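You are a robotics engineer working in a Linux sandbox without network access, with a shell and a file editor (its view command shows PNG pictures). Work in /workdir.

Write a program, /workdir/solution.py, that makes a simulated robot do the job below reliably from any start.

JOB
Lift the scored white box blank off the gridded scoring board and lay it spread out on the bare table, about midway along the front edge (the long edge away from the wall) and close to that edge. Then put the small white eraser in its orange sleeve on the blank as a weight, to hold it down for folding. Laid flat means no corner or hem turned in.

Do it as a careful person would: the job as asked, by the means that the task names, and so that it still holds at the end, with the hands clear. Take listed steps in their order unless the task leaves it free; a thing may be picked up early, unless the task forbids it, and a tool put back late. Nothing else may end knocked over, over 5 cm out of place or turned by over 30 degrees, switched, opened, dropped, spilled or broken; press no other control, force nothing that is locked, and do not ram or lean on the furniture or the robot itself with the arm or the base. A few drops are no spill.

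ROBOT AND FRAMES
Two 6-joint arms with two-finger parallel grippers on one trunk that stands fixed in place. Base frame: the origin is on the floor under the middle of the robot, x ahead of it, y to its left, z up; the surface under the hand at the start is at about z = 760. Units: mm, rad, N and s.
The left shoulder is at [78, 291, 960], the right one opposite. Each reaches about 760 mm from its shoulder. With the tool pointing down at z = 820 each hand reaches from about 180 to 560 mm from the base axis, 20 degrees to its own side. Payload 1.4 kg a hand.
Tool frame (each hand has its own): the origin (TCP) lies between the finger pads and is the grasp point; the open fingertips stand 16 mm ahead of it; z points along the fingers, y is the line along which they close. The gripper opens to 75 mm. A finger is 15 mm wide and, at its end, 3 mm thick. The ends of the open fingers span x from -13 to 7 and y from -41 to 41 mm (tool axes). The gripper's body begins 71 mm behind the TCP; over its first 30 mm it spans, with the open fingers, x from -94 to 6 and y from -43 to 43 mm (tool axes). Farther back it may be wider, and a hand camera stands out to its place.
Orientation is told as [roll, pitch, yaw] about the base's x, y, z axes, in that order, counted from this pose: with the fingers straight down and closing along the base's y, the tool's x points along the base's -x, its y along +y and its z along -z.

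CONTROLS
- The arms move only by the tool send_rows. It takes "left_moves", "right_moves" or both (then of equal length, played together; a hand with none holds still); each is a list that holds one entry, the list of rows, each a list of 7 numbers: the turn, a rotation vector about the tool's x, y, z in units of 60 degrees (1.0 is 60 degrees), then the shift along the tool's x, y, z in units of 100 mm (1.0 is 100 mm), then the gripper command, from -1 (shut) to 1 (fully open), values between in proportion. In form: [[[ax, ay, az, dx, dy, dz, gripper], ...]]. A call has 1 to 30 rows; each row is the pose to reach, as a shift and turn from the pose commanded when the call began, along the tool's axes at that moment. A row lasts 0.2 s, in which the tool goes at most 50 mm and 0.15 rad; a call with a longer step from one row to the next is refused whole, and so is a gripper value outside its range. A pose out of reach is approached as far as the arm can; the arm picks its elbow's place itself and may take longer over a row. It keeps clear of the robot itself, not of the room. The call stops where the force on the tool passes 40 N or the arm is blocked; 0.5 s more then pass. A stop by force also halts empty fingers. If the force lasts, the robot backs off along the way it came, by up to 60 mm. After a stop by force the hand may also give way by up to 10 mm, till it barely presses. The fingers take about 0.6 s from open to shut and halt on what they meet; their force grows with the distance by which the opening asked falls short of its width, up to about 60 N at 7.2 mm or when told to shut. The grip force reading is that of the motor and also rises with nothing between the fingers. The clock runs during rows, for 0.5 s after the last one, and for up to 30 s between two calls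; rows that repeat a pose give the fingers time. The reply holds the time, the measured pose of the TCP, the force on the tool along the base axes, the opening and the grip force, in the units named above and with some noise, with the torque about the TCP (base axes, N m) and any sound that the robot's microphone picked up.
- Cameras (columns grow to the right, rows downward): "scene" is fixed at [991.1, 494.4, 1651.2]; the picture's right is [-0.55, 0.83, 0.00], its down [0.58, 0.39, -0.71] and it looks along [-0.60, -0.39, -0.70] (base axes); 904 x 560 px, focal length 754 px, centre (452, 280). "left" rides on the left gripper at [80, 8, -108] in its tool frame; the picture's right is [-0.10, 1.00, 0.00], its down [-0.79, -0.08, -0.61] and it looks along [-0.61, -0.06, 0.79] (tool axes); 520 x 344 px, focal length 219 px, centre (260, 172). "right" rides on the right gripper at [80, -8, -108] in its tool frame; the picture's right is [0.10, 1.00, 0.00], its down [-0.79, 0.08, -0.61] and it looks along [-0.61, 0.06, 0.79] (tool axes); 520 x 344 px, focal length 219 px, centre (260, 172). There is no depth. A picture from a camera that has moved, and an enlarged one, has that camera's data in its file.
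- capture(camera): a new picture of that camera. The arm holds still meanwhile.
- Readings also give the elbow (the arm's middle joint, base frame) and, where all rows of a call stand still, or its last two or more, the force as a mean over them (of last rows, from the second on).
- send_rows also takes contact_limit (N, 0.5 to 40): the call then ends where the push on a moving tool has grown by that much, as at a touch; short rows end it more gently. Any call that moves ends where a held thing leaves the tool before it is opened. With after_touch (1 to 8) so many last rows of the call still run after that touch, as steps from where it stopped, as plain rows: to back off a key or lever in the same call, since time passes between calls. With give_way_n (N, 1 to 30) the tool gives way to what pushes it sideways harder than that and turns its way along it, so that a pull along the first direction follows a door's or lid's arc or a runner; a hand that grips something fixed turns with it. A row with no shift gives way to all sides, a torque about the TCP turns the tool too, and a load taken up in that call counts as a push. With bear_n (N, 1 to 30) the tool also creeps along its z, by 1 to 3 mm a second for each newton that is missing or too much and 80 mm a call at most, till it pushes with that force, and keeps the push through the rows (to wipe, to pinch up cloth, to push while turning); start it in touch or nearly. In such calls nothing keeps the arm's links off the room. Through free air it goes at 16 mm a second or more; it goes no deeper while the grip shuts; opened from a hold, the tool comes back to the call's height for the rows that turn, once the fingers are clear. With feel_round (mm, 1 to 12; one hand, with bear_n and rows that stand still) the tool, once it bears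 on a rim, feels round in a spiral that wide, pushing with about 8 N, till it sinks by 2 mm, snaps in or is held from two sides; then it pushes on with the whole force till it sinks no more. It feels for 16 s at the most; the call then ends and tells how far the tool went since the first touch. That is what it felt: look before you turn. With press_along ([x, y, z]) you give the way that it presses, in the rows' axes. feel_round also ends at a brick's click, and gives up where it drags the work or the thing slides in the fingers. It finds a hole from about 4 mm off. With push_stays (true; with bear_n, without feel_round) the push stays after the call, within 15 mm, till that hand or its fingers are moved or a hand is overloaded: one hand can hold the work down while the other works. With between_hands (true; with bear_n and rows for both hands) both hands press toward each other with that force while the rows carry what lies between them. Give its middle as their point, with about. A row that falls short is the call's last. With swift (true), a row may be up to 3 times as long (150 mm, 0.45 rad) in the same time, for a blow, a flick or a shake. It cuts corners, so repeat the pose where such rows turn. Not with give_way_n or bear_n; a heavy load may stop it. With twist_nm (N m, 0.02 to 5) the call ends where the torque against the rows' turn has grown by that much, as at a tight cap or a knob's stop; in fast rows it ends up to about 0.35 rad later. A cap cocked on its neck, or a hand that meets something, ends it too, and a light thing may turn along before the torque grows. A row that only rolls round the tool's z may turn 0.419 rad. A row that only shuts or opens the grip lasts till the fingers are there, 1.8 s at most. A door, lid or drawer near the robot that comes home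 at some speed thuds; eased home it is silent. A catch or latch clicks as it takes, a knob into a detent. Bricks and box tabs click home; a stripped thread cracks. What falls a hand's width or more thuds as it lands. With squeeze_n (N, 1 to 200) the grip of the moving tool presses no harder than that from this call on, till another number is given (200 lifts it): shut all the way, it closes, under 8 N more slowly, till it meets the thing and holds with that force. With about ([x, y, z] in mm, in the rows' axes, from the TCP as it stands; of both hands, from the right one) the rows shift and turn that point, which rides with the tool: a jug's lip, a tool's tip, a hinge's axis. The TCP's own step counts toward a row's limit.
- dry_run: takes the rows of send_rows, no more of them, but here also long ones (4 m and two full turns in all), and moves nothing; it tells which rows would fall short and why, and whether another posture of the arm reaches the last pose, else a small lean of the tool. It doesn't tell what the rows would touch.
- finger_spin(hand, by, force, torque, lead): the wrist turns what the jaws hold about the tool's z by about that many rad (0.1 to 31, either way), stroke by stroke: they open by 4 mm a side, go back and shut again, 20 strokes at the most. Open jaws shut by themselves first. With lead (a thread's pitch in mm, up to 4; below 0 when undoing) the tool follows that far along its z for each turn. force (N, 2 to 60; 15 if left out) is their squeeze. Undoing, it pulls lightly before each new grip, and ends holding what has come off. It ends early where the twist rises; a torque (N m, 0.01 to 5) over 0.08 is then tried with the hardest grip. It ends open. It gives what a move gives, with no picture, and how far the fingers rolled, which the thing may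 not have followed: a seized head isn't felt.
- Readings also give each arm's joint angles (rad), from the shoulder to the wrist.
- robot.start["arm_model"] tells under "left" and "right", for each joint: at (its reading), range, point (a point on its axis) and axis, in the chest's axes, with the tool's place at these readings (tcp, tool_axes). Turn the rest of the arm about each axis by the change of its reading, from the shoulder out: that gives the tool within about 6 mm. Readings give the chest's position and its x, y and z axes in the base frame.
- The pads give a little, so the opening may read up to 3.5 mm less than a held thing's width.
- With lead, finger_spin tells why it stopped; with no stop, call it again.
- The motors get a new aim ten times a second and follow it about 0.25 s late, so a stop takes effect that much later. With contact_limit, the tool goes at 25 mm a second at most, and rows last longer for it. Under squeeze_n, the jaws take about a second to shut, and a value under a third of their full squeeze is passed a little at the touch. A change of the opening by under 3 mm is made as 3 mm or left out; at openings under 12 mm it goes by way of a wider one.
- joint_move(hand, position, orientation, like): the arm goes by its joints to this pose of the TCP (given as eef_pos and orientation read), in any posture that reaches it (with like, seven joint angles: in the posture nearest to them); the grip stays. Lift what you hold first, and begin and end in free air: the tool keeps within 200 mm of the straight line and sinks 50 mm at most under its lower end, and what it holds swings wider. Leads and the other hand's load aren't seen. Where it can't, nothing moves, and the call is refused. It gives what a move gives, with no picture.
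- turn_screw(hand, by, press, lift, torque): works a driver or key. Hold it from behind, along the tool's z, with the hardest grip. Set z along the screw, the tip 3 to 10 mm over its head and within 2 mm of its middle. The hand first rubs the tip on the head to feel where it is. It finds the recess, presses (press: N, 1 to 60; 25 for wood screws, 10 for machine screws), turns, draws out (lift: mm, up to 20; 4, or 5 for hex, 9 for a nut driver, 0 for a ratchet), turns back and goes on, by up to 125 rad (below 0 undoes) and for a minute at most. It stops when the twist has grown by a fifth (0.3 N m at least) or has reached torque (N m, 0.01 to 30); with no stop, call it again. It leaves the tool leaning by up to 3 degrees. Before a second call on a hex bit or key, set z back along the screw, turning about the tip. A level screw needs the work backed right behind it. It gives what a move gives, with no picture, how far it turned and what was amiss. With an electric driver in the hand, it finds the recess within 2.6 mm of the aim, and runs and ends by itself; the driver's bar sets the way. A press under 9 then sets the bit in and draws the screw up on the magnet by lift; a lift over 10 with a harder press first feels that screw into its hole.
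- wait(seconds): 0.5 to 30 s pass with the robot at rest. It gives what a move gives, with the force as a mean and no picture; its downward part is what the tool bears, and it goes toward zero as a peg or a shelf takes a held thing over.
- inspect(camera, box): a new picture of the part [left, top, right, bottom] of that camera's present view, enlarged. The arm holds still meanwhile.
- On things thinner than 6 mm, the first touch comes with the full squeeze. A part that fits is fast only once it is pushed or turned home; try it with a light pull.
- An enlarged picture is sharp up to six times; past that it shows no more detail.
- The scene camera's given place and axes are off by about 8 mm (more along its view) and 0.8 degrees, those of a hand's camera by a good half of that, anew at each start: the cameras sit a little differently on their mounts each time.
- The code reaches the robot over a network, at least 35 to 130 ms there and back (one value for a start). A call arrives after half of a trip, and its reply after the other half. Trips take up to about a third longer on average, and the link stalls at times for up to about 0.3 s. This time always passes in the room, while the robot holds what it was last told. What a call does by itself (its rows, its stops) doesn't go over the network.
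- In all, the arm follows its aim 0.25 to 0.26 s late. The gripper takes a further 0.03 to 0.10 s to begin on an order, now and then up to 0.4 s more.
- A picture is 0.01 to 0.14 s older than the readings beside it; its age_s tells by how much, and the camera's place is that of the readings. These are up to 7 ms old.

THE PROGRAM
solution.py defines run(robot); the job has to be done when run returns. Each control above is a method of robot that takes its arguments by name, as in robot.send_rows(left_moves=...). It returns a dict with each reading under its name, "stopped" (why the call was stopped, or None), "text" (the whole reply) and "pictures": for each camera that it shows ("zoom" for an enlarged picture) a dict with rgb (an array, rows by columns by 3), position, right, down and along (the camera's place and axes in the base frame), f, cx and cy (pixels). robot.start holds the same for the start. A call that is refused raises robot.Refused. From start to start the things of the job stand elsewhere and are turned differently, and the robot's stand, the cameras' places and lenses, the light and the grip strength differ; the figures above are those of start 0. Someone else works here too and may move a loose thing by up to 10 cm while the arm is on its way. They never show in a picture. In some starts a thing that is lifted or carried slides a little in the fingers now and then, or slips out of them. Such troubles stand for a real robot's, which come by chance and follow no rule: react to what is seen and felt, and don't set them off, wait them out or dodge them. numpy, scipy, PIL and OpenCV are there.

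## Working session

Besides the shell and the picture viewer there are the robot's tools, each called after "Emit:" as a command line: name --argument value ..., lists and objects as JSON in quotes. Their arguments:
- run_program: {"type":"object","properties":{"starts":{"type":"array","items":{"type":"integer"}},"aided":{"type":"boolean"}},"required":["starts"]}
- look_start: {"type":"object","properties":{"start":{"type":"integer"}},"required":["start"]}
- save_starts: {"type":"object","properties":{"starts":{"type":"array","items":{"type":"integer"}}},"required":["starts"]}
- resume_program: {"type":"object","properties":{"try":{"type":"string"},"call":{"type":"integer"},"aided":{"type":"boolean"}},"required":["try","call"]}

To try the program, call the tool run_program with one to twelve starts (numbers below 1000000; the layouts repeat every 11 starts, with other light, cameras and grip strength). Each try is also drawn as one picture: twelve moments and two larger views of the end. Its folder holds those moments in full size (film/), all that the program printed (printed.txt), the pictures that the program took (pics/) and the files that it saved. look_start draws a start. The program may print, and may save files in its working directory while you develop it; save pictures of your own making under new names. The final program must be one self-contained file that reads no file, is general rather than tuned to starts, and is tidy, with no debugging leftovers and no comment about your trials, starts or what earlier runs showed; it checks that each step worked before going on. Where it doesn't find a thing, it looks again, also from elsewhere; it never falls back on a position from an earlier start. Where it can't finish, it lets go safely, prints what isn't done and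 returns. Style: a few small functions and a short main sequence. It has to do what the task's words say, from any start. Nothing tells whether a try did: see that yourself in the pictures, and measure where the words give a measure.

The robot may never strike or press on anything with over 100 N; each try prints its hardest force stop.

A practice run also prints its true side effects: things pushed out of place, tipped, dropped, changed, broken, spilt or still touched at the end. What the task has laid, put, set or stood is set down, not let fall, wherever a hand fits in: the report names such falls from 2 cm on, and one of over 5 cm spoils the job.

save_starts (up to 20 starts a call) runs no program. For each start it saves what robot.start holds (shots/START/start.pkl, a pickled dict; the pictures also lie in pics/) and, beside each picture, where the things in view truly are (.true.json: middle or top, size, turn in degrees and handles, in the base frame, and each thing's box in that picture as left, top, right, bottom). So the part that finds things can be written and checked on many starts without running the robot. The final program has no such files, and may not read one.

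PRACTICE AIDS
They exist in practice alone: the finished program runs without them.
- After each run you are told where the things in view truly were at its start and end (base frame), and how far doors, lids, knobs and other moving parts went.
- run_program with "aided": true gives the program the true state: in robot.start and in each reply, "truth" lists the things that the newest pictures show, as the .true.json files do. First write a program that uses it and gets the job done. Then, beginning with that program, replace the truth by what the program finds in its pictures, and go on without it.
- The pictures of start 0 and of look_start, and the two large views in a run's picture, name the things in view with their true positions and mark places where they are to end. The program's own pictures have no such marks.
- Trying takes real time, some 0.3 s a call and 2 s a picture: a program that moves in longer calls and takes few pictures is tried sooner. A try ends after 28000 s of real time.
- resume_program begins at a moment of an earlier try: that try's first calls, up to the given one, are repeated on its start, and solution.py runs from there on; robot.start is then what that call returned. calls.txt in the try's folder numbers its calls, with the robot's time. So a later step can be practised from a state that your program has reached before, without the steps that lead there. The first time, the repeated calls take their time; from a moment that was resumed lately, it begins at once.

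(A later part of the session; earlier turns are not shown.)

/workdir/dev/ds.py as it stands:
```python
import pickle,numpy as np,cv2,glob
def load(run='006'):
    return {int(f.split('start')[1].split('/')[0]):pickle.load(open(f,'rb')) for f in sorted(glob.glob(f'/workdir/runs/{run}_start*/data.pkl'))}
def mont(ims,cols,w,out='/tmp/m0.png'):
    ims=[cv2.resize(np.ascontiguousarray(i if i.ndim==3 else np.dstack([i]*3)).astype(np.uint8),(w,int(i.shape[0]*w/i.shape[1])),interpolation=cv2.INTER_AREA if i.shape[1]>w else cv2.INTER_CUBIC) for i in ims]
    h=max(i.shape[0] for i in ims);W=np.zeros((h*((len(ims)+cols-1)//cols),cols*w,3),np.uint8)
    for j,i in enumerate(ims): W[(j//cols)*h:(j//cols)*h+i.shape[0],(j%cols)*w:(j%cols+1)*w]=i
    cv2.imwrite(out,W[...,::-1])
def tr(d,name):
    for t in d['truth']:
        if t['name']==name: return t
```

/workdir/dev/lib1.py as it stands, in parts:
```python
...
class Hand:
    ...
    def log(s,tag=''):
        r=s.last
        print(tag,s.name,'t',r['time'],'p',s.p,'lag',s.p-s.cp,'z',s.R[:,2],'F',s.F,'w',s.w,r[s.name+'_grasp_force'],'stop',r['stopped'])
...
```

View /tmp/m0.png

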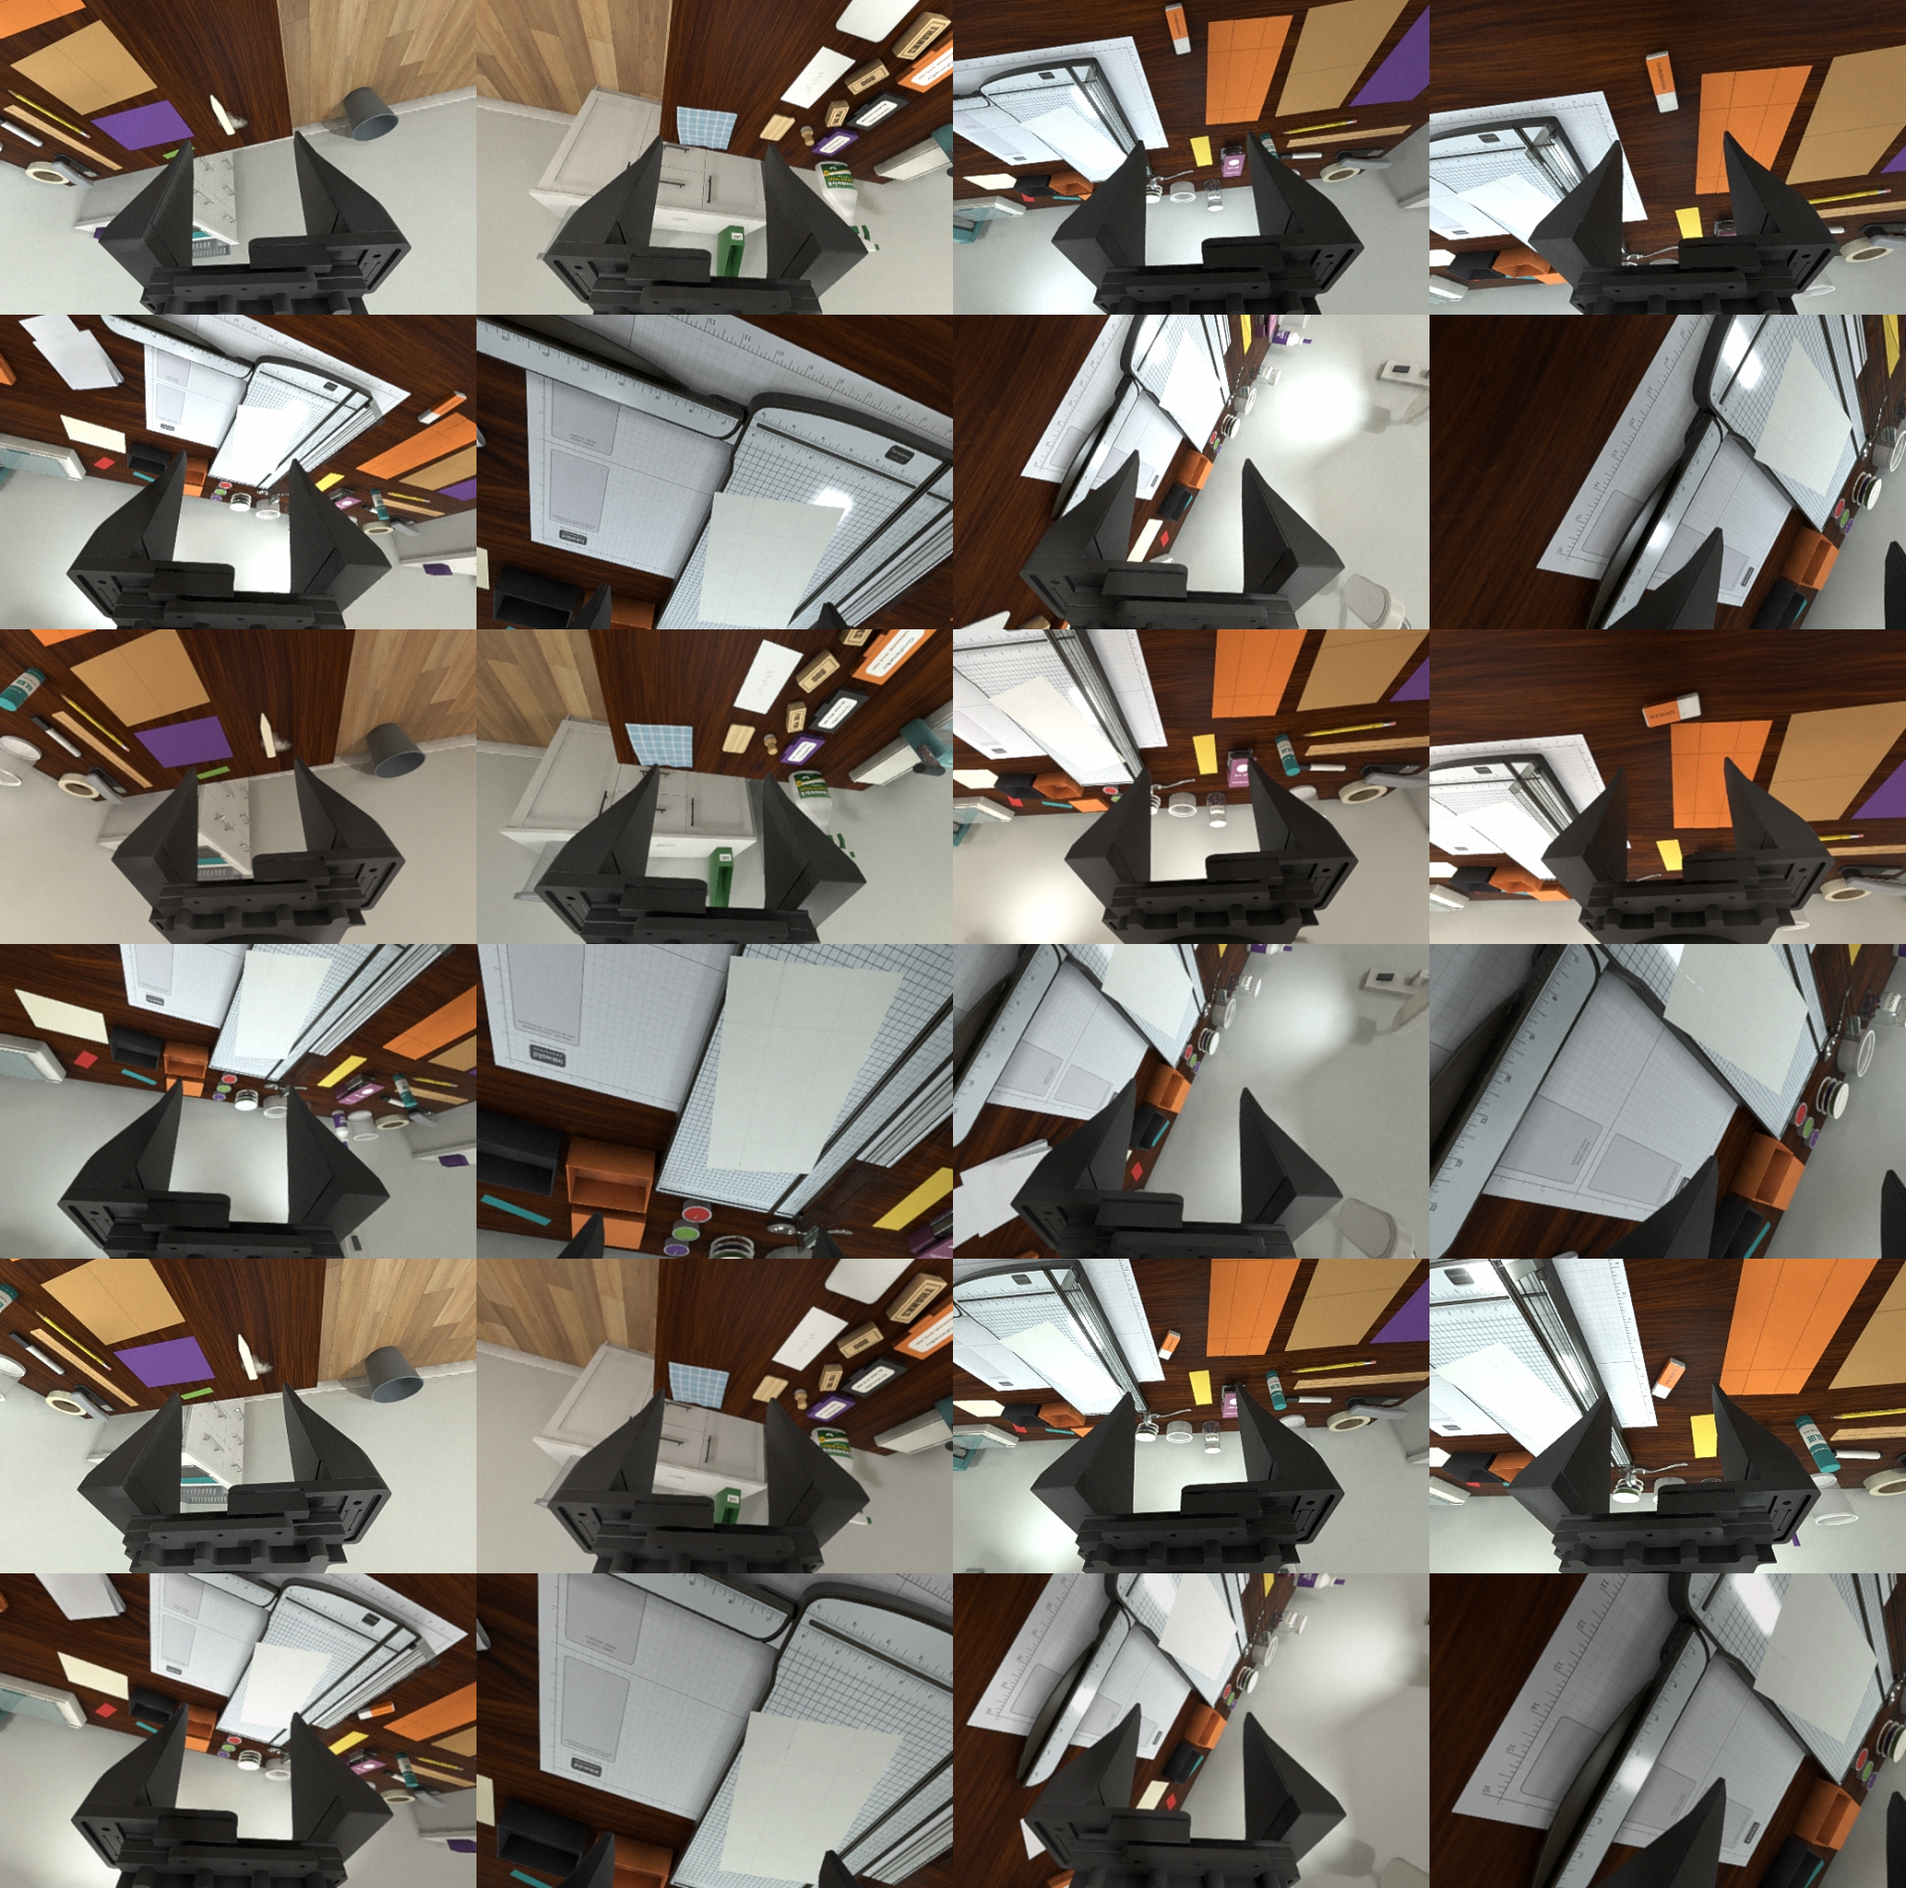

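View /tmp/m1.png

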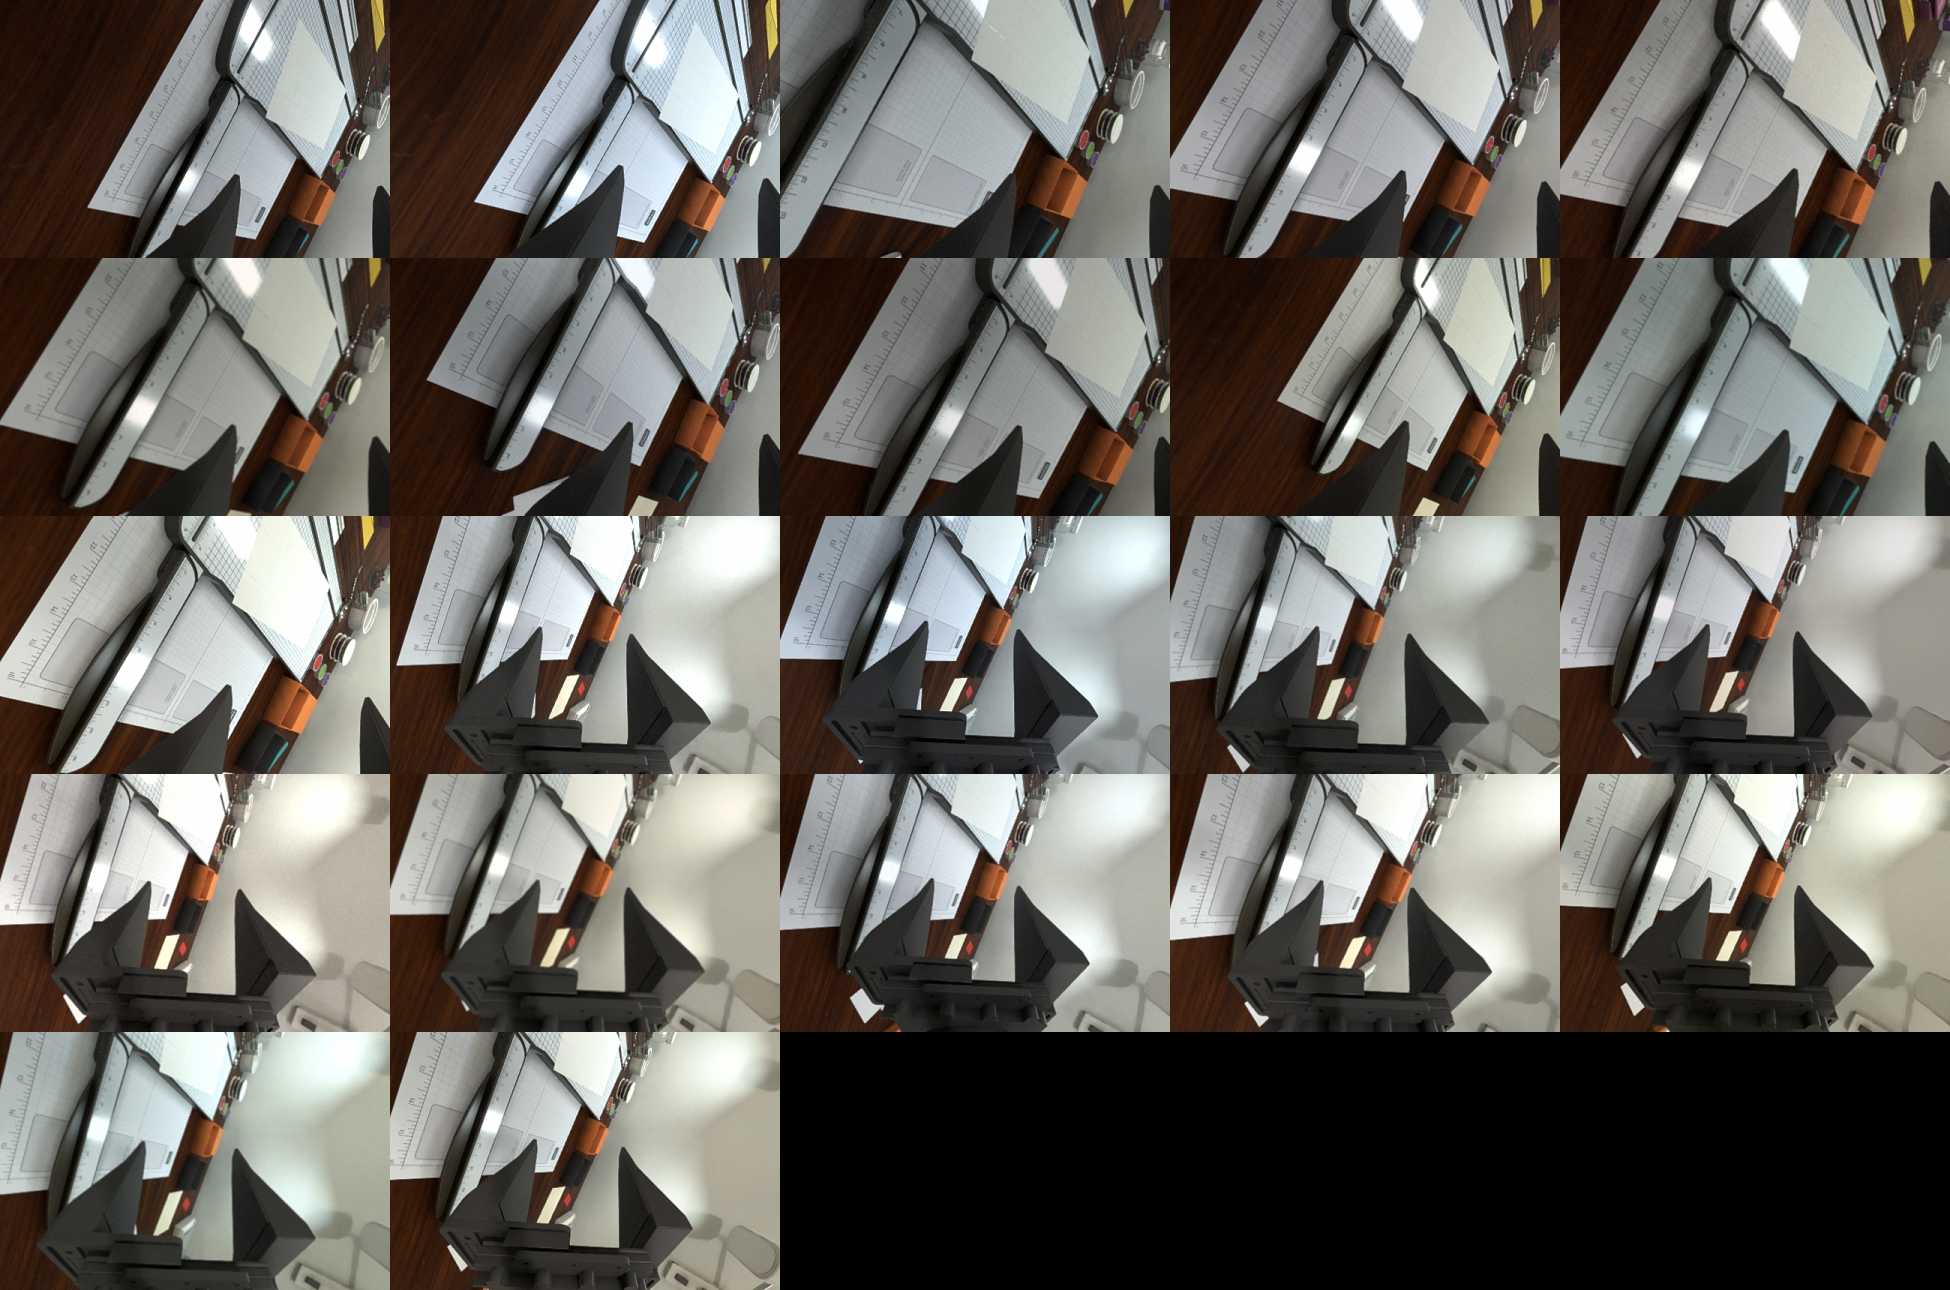

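```bash
cd /workdir/dev; cat > vis.py <<'E'
import numpy as np, cv2
from scipy.spatial.transform import Rotation as Rot
from scipy.optimize import least_squares
class View:
    def __init__(s,pic):
        s.rgb=np.ascontiguousarray(pic['rgb']);s.pos=np.array(pic['position'],float)
        s.axes=Rot.from_matrix(np.c_[pic['right'],pic['down'],pic['along']]).as_matrix()
        s.f=pic['f'];s.c=np.array([pic['cx'],pic['cy']])-0.5
    def rays(s,px):
        px=(np.asarray(px,float)-s.c)/s.f
        return np.concatenate([px,np.ones_like(px[...,:1])],-1)@s.axes.T
    def on_plane(s,px,z):
        d=s.rays(px);return s.pos+d*(z-s.pos[2])/d[...,2:]
    def pixels(s,P):
        q=(np.asarray(P,float)-s.pos)@s.axes
        return s.c+s.f*q[...,:2]/np.maximum(q[...,2:],1e-6)
    def top(s,x0,x1,y0,y1,z,res=1.,img=None):
        X,Y=np.meshgrid(np.arange(x0,x1,res),np.arange(y0,y1,res))
        m=s.pixels(np.dstack([X,Y,np.full_like(X,z)])).astype(np.float32)
        return cv2.remap(s.rgb if img is None else img,m[...,0],m[...,1],cv2.INTER_LINEAR)
def square_up(v,dbg=False):
    g=cv2.cvtColor(v.rgb,cv2.COLOR_RGB2GRAY)
    L=cv2.createLineSegmentDetector().detect(g)[0].reshape(-1,2,2)
    ln=np.linalg.norm(L[:,0]-L[:,1],axis=1);L=L[ln>14];ln=ln[ln>14]
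    a,b=v.rays(L[:,0]),v.rays(L[:,1]);n=np.cross(a,b);n/=np.linalg.norm(n,axis=1,keepdims=True)
    rng=np.radians(np.arange(-8,8.1,1))
    W=np.stack(np.meshgrid(rng,rng,rng),-1).reshape(-1,3);W=W[np.linalg.norm(W,axis=1)<np.radians(9)]
    off=np.abs(np.einsum('kij,nj->kni',Rot.from_rotvec(W).as_matrix(),n)).min(2)
    w=W[(np.exp(-(off/0.012)**2)@ln).argmax()]
    for sc in (0.012,0.006):
        w=least_squares(lambda w:np.sqrt(ln/40)*np.abs(Rot.from_rotvec(w).apply(n)).min(1),w,loss='arctan',f_scale=sc).x
    v.axes=Rot.from_rotvec(w).as_matrix()@v.axes
    return np.degrees(w)
E
python3 -c "
from ds import *;from vis import *
import time
np.set_printoptions(precision=1,suppress=True,linewidth=200)
print(cv2.__version__)
D=load();ims=[]
for s in D:
    out=[]
    for k in ('A','Az','B','Bz','C','endR','endL','erA','erB'):
        v=View(D[s][k]['pic']);t=time.time();w=square_up(v);out.append(k+str(w))
        if k in('Az','Bz'):
            c=np.array(tr(D[s][k],'white box blank')['own_corners']);x0,y0=c.mean(0)[:2]-[200,150]
            im=v.top(x0,x0+380,y0,y0+280,779.5)
            for p in c: cv2.circle(im,(int(p[0]-x0),int(p[1]-y0)),3,(255,0,0),-1)
            ims.append(im)
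    print(s,*out)
print(time.time()-t)
mont(ims,6,320)
"
```

```text
4.12.0
11 A[-1.7  0.9  0.2] Az[-1.3  0.4  0.3] B[-1.   0.6  0. ] Bz[-0.8  0.5  0.2] C[-0.9  0.  -0.2] endR[0.7 0.6 0.8] endL[ 1.2  1.6 -1.6] erA[ 3.   0.4 -0.4] erB[-1.   1.8 -2.4]
12 A[-3.8  5.2  2.4] Az[-3.6  4.7  2.4] B[-1.7  0.4  1.9] Bz[-1.8  0.5  1.9] C[-0.7  0.4  1.9] endR[2.1 1.7 2.5] endL[-1.5  4.2  0.1] erA[2.1 3.9 0.7] erB[-0.2  5.  -1. ]
13 A[ 1.1 -6.1 -0.9] Az[ 5.3 -6.4 -1. ] B[ 1.8 -2.3  0.4] Bz[ 1.9 -3.1  0.6] C[ 2.  -2.6  0.4] endR[-0.  -4.9 -1. ] endL[-2.6 -0.6  0.9] erA[-0.  -0.5  0.1] erB[-0.2 -1.3  0.9]
14 A[ 0.3 -3.5  0.1] Az[ 0.  -2.8  0.2] B[-1.1 -1.9 -0.5] Bz[-0.7 -2.4 -0.4] C[-0.6 -2.7 -0.6] endR[-1.6 -1.5  0.6] endL[-0.2  0.7 -2.1] erA[-0.3  1.3 -1. ] erB[-0.8  2.8 -1.8]
15 A[ 5.6 -5.6 -2.4] Az[ 6.  -6.1 -2.2] B[ 3.1 -0.9  1. ] Bz[ 2.8 -0.7  1. ] C[ 2.9 -1.6  0.8] endR[ 0.5 -4.6 -2.3] endL[ 0.7  0.6 -1.2] erA[-0.4  1.4 -0.1] erB[-0.7  1.7 -0.3]
16 A[-1.2 -0.6  2.8] Az[-1.2 -0.7  2.8] B[-1.7 -2.2  1.8] Bz[-2.1 -2.6  1.5] C[-2.2 -2.   1.4] endR[0.4 0.  2.5] endL[ 1.2  0.9 -2.6] erA[ 1.9 -0.5 -1.6] erB[-0.4 -1.8 -0.5]
17 A[ 0.2 -0.2 -1.4] Az[ 0.  -0.2 -1.4] B[ 0.1  0.5 -1. ] Bz[ 0.3  1.  -1. ] C[ 0.3  0.  -1.2] endR[ 0.3 -0.8 -1.5] endL[-0.2  0.2 -0.2] erA[0.3 0.2 1. ] erB[0.5 0.1 0.8]
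18 A[-3.2  6.3 -0.3] Az[-7.7  6.8 -0.7] B[-1.5  4.9 -1.1] Bz[-2.9  3.9 -1.7] C[-2.6  3.7 -1.9] endR[-0.2  5.  -0.1] endL[ 1.5 -0.9 -0.7] erA[-0.5 -3.4  0.1] erB[-0.3 -7.5  0.8]
19 A[-0.3 -0.1  1.5] Az[-0.4  0.   1.6] B[ 0.1 -1.8  1.6] Bz[-0.7 -1.5  1.7] C[-1.4 -1.9  1.2] endR[ 1.1 -0.9  1.8] endL[-0.5 -0.6  2.1] erA[-0.  -0.4  2.6] erB[ 0.7 -0.2  2.1]
20 A[ 1.7 -2.  -2.6] Az[ 1.  -1.1 -2.4] B[ 2.6  0.8 -1.3] Bz[ 1.2  0.6 -1.5] C[ 1.7  0.4 -1.8] endR[-0.1 -2.1 -2. ] endL[ 0.1  0.2 -2.9] erA[2.2 1.3 0.1] erB[ 2.3  1.2 -0.7]
21 A[-0.9 -2.2  1.7] Az[-1.9 -2.2  1.6] B[-2.2 -2.4  0.5] Bz[-2.3 -2.9  0.4] C[-2.4 -3.1  0.1] endR[-0.9 -0.1  2.1] endL[-1.5  2.2 -2.3] erA[ 1.2  2.9 -1.3] erB[-1.1  3.8 -2.2]
0.28920602798461914
```

View /tmp/m0.png

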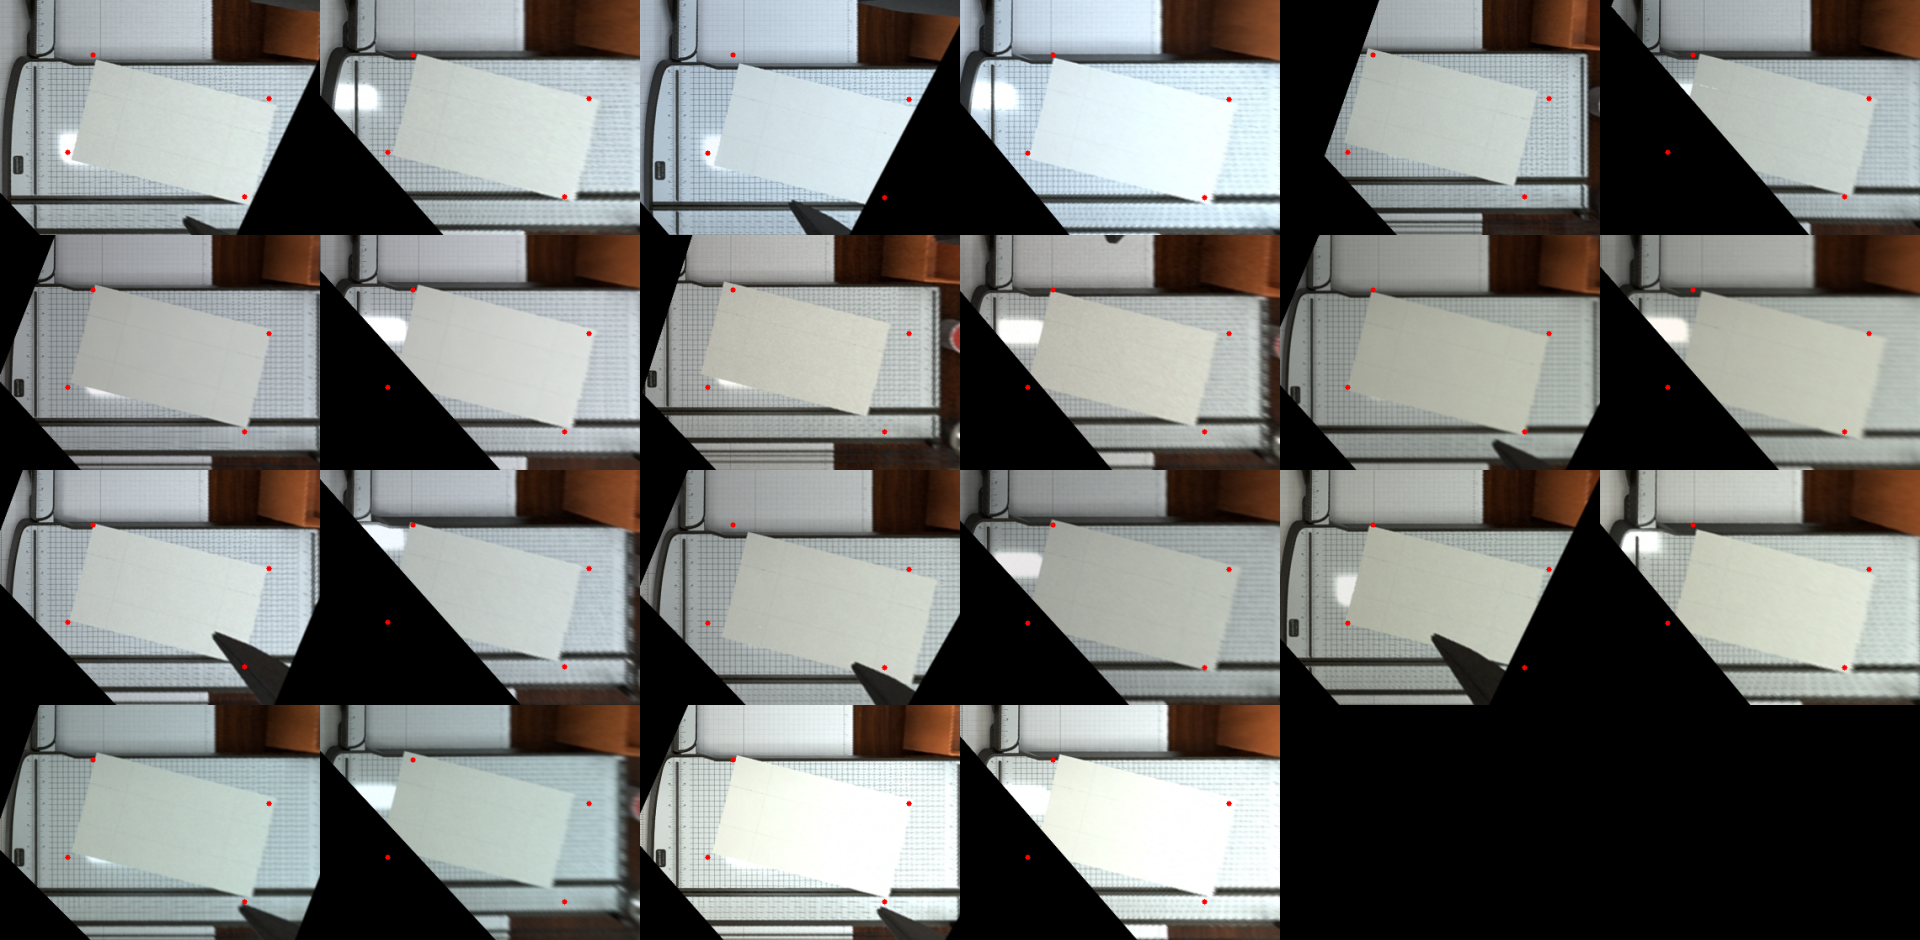

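```bash
cd /workdir/dev; cat > vis.py <<'E'
import numpy as np, cv2
from scipy.spatial.transform import Rotation as Rot
from scipy.optimize import least_squares
from scipy.ndimage import map_coordinates, gaussian_filter1d
BLANK=np.array([216.,120.])
def unit(v): return v/np.linalg.norm(v,axis=-1,keepdims=True)
class View:
    def __init__(s,pic):
        s.rgb=np.ascontiguousarray(pic['rgb']);s.pos=np.array(pic['position'],float)
        s.axes=Rot.from_matrix(np.c_[pic['right'],pic['down'],pic['along']]).as_matrix()
        s.f=pic['f'];s.c=np.array([pic['cx'],pic['cy']])-0.5
    def rays(s,px):
        px=(np.asarray(px,float)-s.c)/s.f
        return np.concatenate([px,np.ones_like(px[...,:1])],-1)@s.axes.T
    def on_plane(s,px,z):
        d=s.rays(px);return s.pos+d*(z-s.pos[2])/d[...,2:]
    def pixels(s,P):
        q=(np.asarray(P,float)-s.pos)@s.axes
        return s.c+s.f*q[...,:2]/np.maximum(q[...,2:],1e-6)
    def turn(s,R,pivot):
        s.axes=R@s.axes;s.pos=pivot+R@(s.pos-pivot)
    def top(s,x0,x1,y0,y1,z,res=1.,img=None):
        X,Y=np.meshgrid(np.arange(x0,x1,res),np.arange(y0,y1,res))
        m=s.pixels(np.dstack([X,Y,np.full_like(X,z)])).astype(np.float32)
        return cv2.remap(s.rgb if img is None else img,m[...,0],m[...,1],cv2.INTER_LINEAR)
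def axes_error(views):
    mid,half=[],[]
    for v in views:
        L=cv2.createLineSegmentDetector().detect(cv2.cvtColor(v.rgb,cv2.COLOR_RGB2GRAY))[0].reshape(-1,2,2)
        L=L[np.linalg.norm(L[:,0]-L[:,1],axis=1)>12]
        a,b=v.rays(L[:,0]),v.rays(L[:,1]);mid.append((a+b)/2);half.append((a-b)/2*v.f)
    mid,half=np.vstack(mid),np.vstack(half);ln=np.linalg.norm(half,axis=1)
    n=np.cross(mid,half)
    def miss(w):
        R=Rot.from_rotvec(w).as_matrix()
        along=(R@mid.T)
        return (np.abs(R@n.T)/np.sqrt(np.maximum((mid**2).sum(1)-along**2,1e-3))).min(-2)
    rng=np.radians(np.arange(-9,9.1,1.5))
    W=np.stack(np.meshgrid(rng,rng,rng),-1).reshape(-1,3);W=W[np.linalg.norm(W,axis=1)<np.radians(10.5)]
    sc=np.exp(-(miss(W)/(0.3+0.02*ln))**2)@np.sqrt(ln)
    best=None
    for w in W[np.argsort(-sc)[:4]]:
        for k in (0.012,0.004):
            r=least_squares(lambda w:miss(w)/(0.15+k*ln),w,loss='cauchy');w=r.x
        if best is None or r.cost<best.cost: best=r
    return Rot.from_rotvec(best.x)
def corners(x,y,a,size=BLANK):
    u,v=np.array([np.cos(a),np.sin(a)]),np.array([-np.sin(a),np.cos(a)])
    return np.array([x,y])+np.array([[-1,1],[-1,-1],[1,-1],[1,1]])*size/2@np.array([u,v])
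def paleness(top):
    """high on plain warm-white card, low on the grid"""
    t=np.log(top.astype(np.float32)+8)
    g=cv2.morphologyEx(cv2.GaussianBlur(t.mean(2),(0,0),0.6),cv2.MORPH_OPEN,cv2.getStructuringElement(cv2.MORPH_ELLIPSE,(9,9)))
    warm=cv2.GaussianBlur(t[...,0]-t[...,2],(0,0),1.2)
    return g,warm
E
python3 -c "
from ds import *;from vis import *
import time
np.set_printoptions(precision=1,suppress=True,linewidth=200)
D=load();ims=[]
for s in D:
    out=[]
    for ks in (['A'],['Az'],['A','Az'],['B'],['Bz'],['B','Bz'],['C']):
        vs=[View(D[s][k]['pic']) for k in ks];t=time.time();w=axes_error(vs);out.append('+'.join(ks)+str(np.degrees(w.as_rotvec())))
        if len(ks)==2 and s in (11,12,16,18,21):
            k=ks[1];v=vs[1];v.turn(w.as_matrix(),D[s][k]['R'][0])
            c=np.array(tr(D[s][k],'white box blank')['own_corners']);x0,y0=c.mean(0)[:2]-[200,150]
            im=v.top(x0,x0+380,y0,y0+280,779.5)
            g,wm=paleness(im)
            for p in c: cv2.circle(im,(int(p[0]-x0),int(p[1]-y0)),3,(255,0,0),-1)
            ims+=[im,np.clip((g-g[150,200])*400+200,0,255),np.clip((wm-wm[150,200])*1000+180,0,255)]
    print(s,*out)
print(time.time()-t)
mont(ims,6,300)
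"
```

```text
11 A[-1.3  0.9  0.3] Az[-1.2  0.4  0.3] A+Az[-1.2  0.6  0.3] B[-0.7  0.7 -0. ] Bz[-0.7  0.5  0.2] B+Bz[-0.7  0.6  0.1] C[-0.7  0.4 -0.4]
12 A[-2.9  5.2  2.5] Az[-3.7  4.7  2.3] A+Az[-3.4  4.8  2.4] B[-1.7  0.7  1.8] Bz[-1.4  0.5  2. ] B+Bz[-1.6  0.5  1.9] C[-1.5  0.6  1.7]
13 A[ 2.7 -6.5 -1.6] Az[ 5.3 -6.4 -1.1] A+Az[ 4.8 -6.4 -1.2] B[ 2.1 -3.1  0.4] Bz[ 2.2 -3.1  0.5] B+Bz[ 2.2 -3.1  0.5] C[ 2.  -2.6  0.4]
14 A[ 0.  -3.5  0. ] Az[ 0.  -2.8  0.1] A+Az[-0.  -3.1  0.1] B[-0.9 -1.8 -0.6] Bz[-0.5 -2.4 -0.4] B+Bz[-0.6 -2.1 -0.5] C[-0.3 -2.8 -0.7]
15 A[ 5.4 -5.6 -2.5] Az[ 6.1 -6.2 -2.3] A+Az[ 5.9 -5.8 -2.3] B[ 3.1 -0.5  0.9] Bz[ 3.7 -0.6  1. ] B+Bz[ 3.5 -0.6  1. ] C[ 3.5 -1.4  1. ]
16 A[-0.3 -0.7  2.9] Az[-1.1 -0.8  2.7] A+Az[-1.  -0.8  2.8] B[-1.8 -1.9  1.8] Bz[-0.9 -2.4  1.7] B+Bz[-1.5 -2.3  1.7] C[-2.  -2.4  1.4]
17 A[ 0.5 -0.2 -1.4] Az[ 0.2 -0.2 -1.4] A+Az[ 0.4 -0.2 -1.4] B[ 0.3  1.3 -1. ] Bz[ 0.8  0.9 -0.9] B+Bz[ 0.6  1.  -1. ] C[ 0.6  0.2 -1.1]
18 A[-6.4  6.3 -0.4] Az[-7.7  6.7 -0.7] A+Az[-7.4  6.5 -0.6] B[-3.   4.5 -1.6] Bz[-2.4  4.  -1.6] B+Bz[-2.6  4.2 -1.6] C[-2.5  3.4 -1.8]
19 A[ 0.3 -0.   1.6] Az[-0.2 -0.   1.6] A+Az[0.1 0.  1.6] B[-0.3 -1.5  1.6] Bz[-0.4 -1.4  1.7] B+Bz[-0.4 -1.4  1.7] C[-0.5 -1.4  1.4]
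20 A[ 1.3 -1.9 -2.6] Az[ 1.  -1.2 -2.6] A+Az[ 1.  -1.5 -2.7] B[ 1.5  0.6 -1.5] Bz[ 2.   0.6 -1.4] B+Bz[ 1.7  0.6 -1.4] C[ 1.8  0.1 -1.7]
21 A[-0.5 -2.3  1.7] Az[-1.9 -2.3  1.6] A+Az[-1.6 -2.2  1.6] B[-1.9 -2.7  0.5] Bz[-2.1 -2.7  0.5] B+Bz[-2.  -2.7  0.5] C[-2.  -2.2 -0.1]
0.1831662654876709
```

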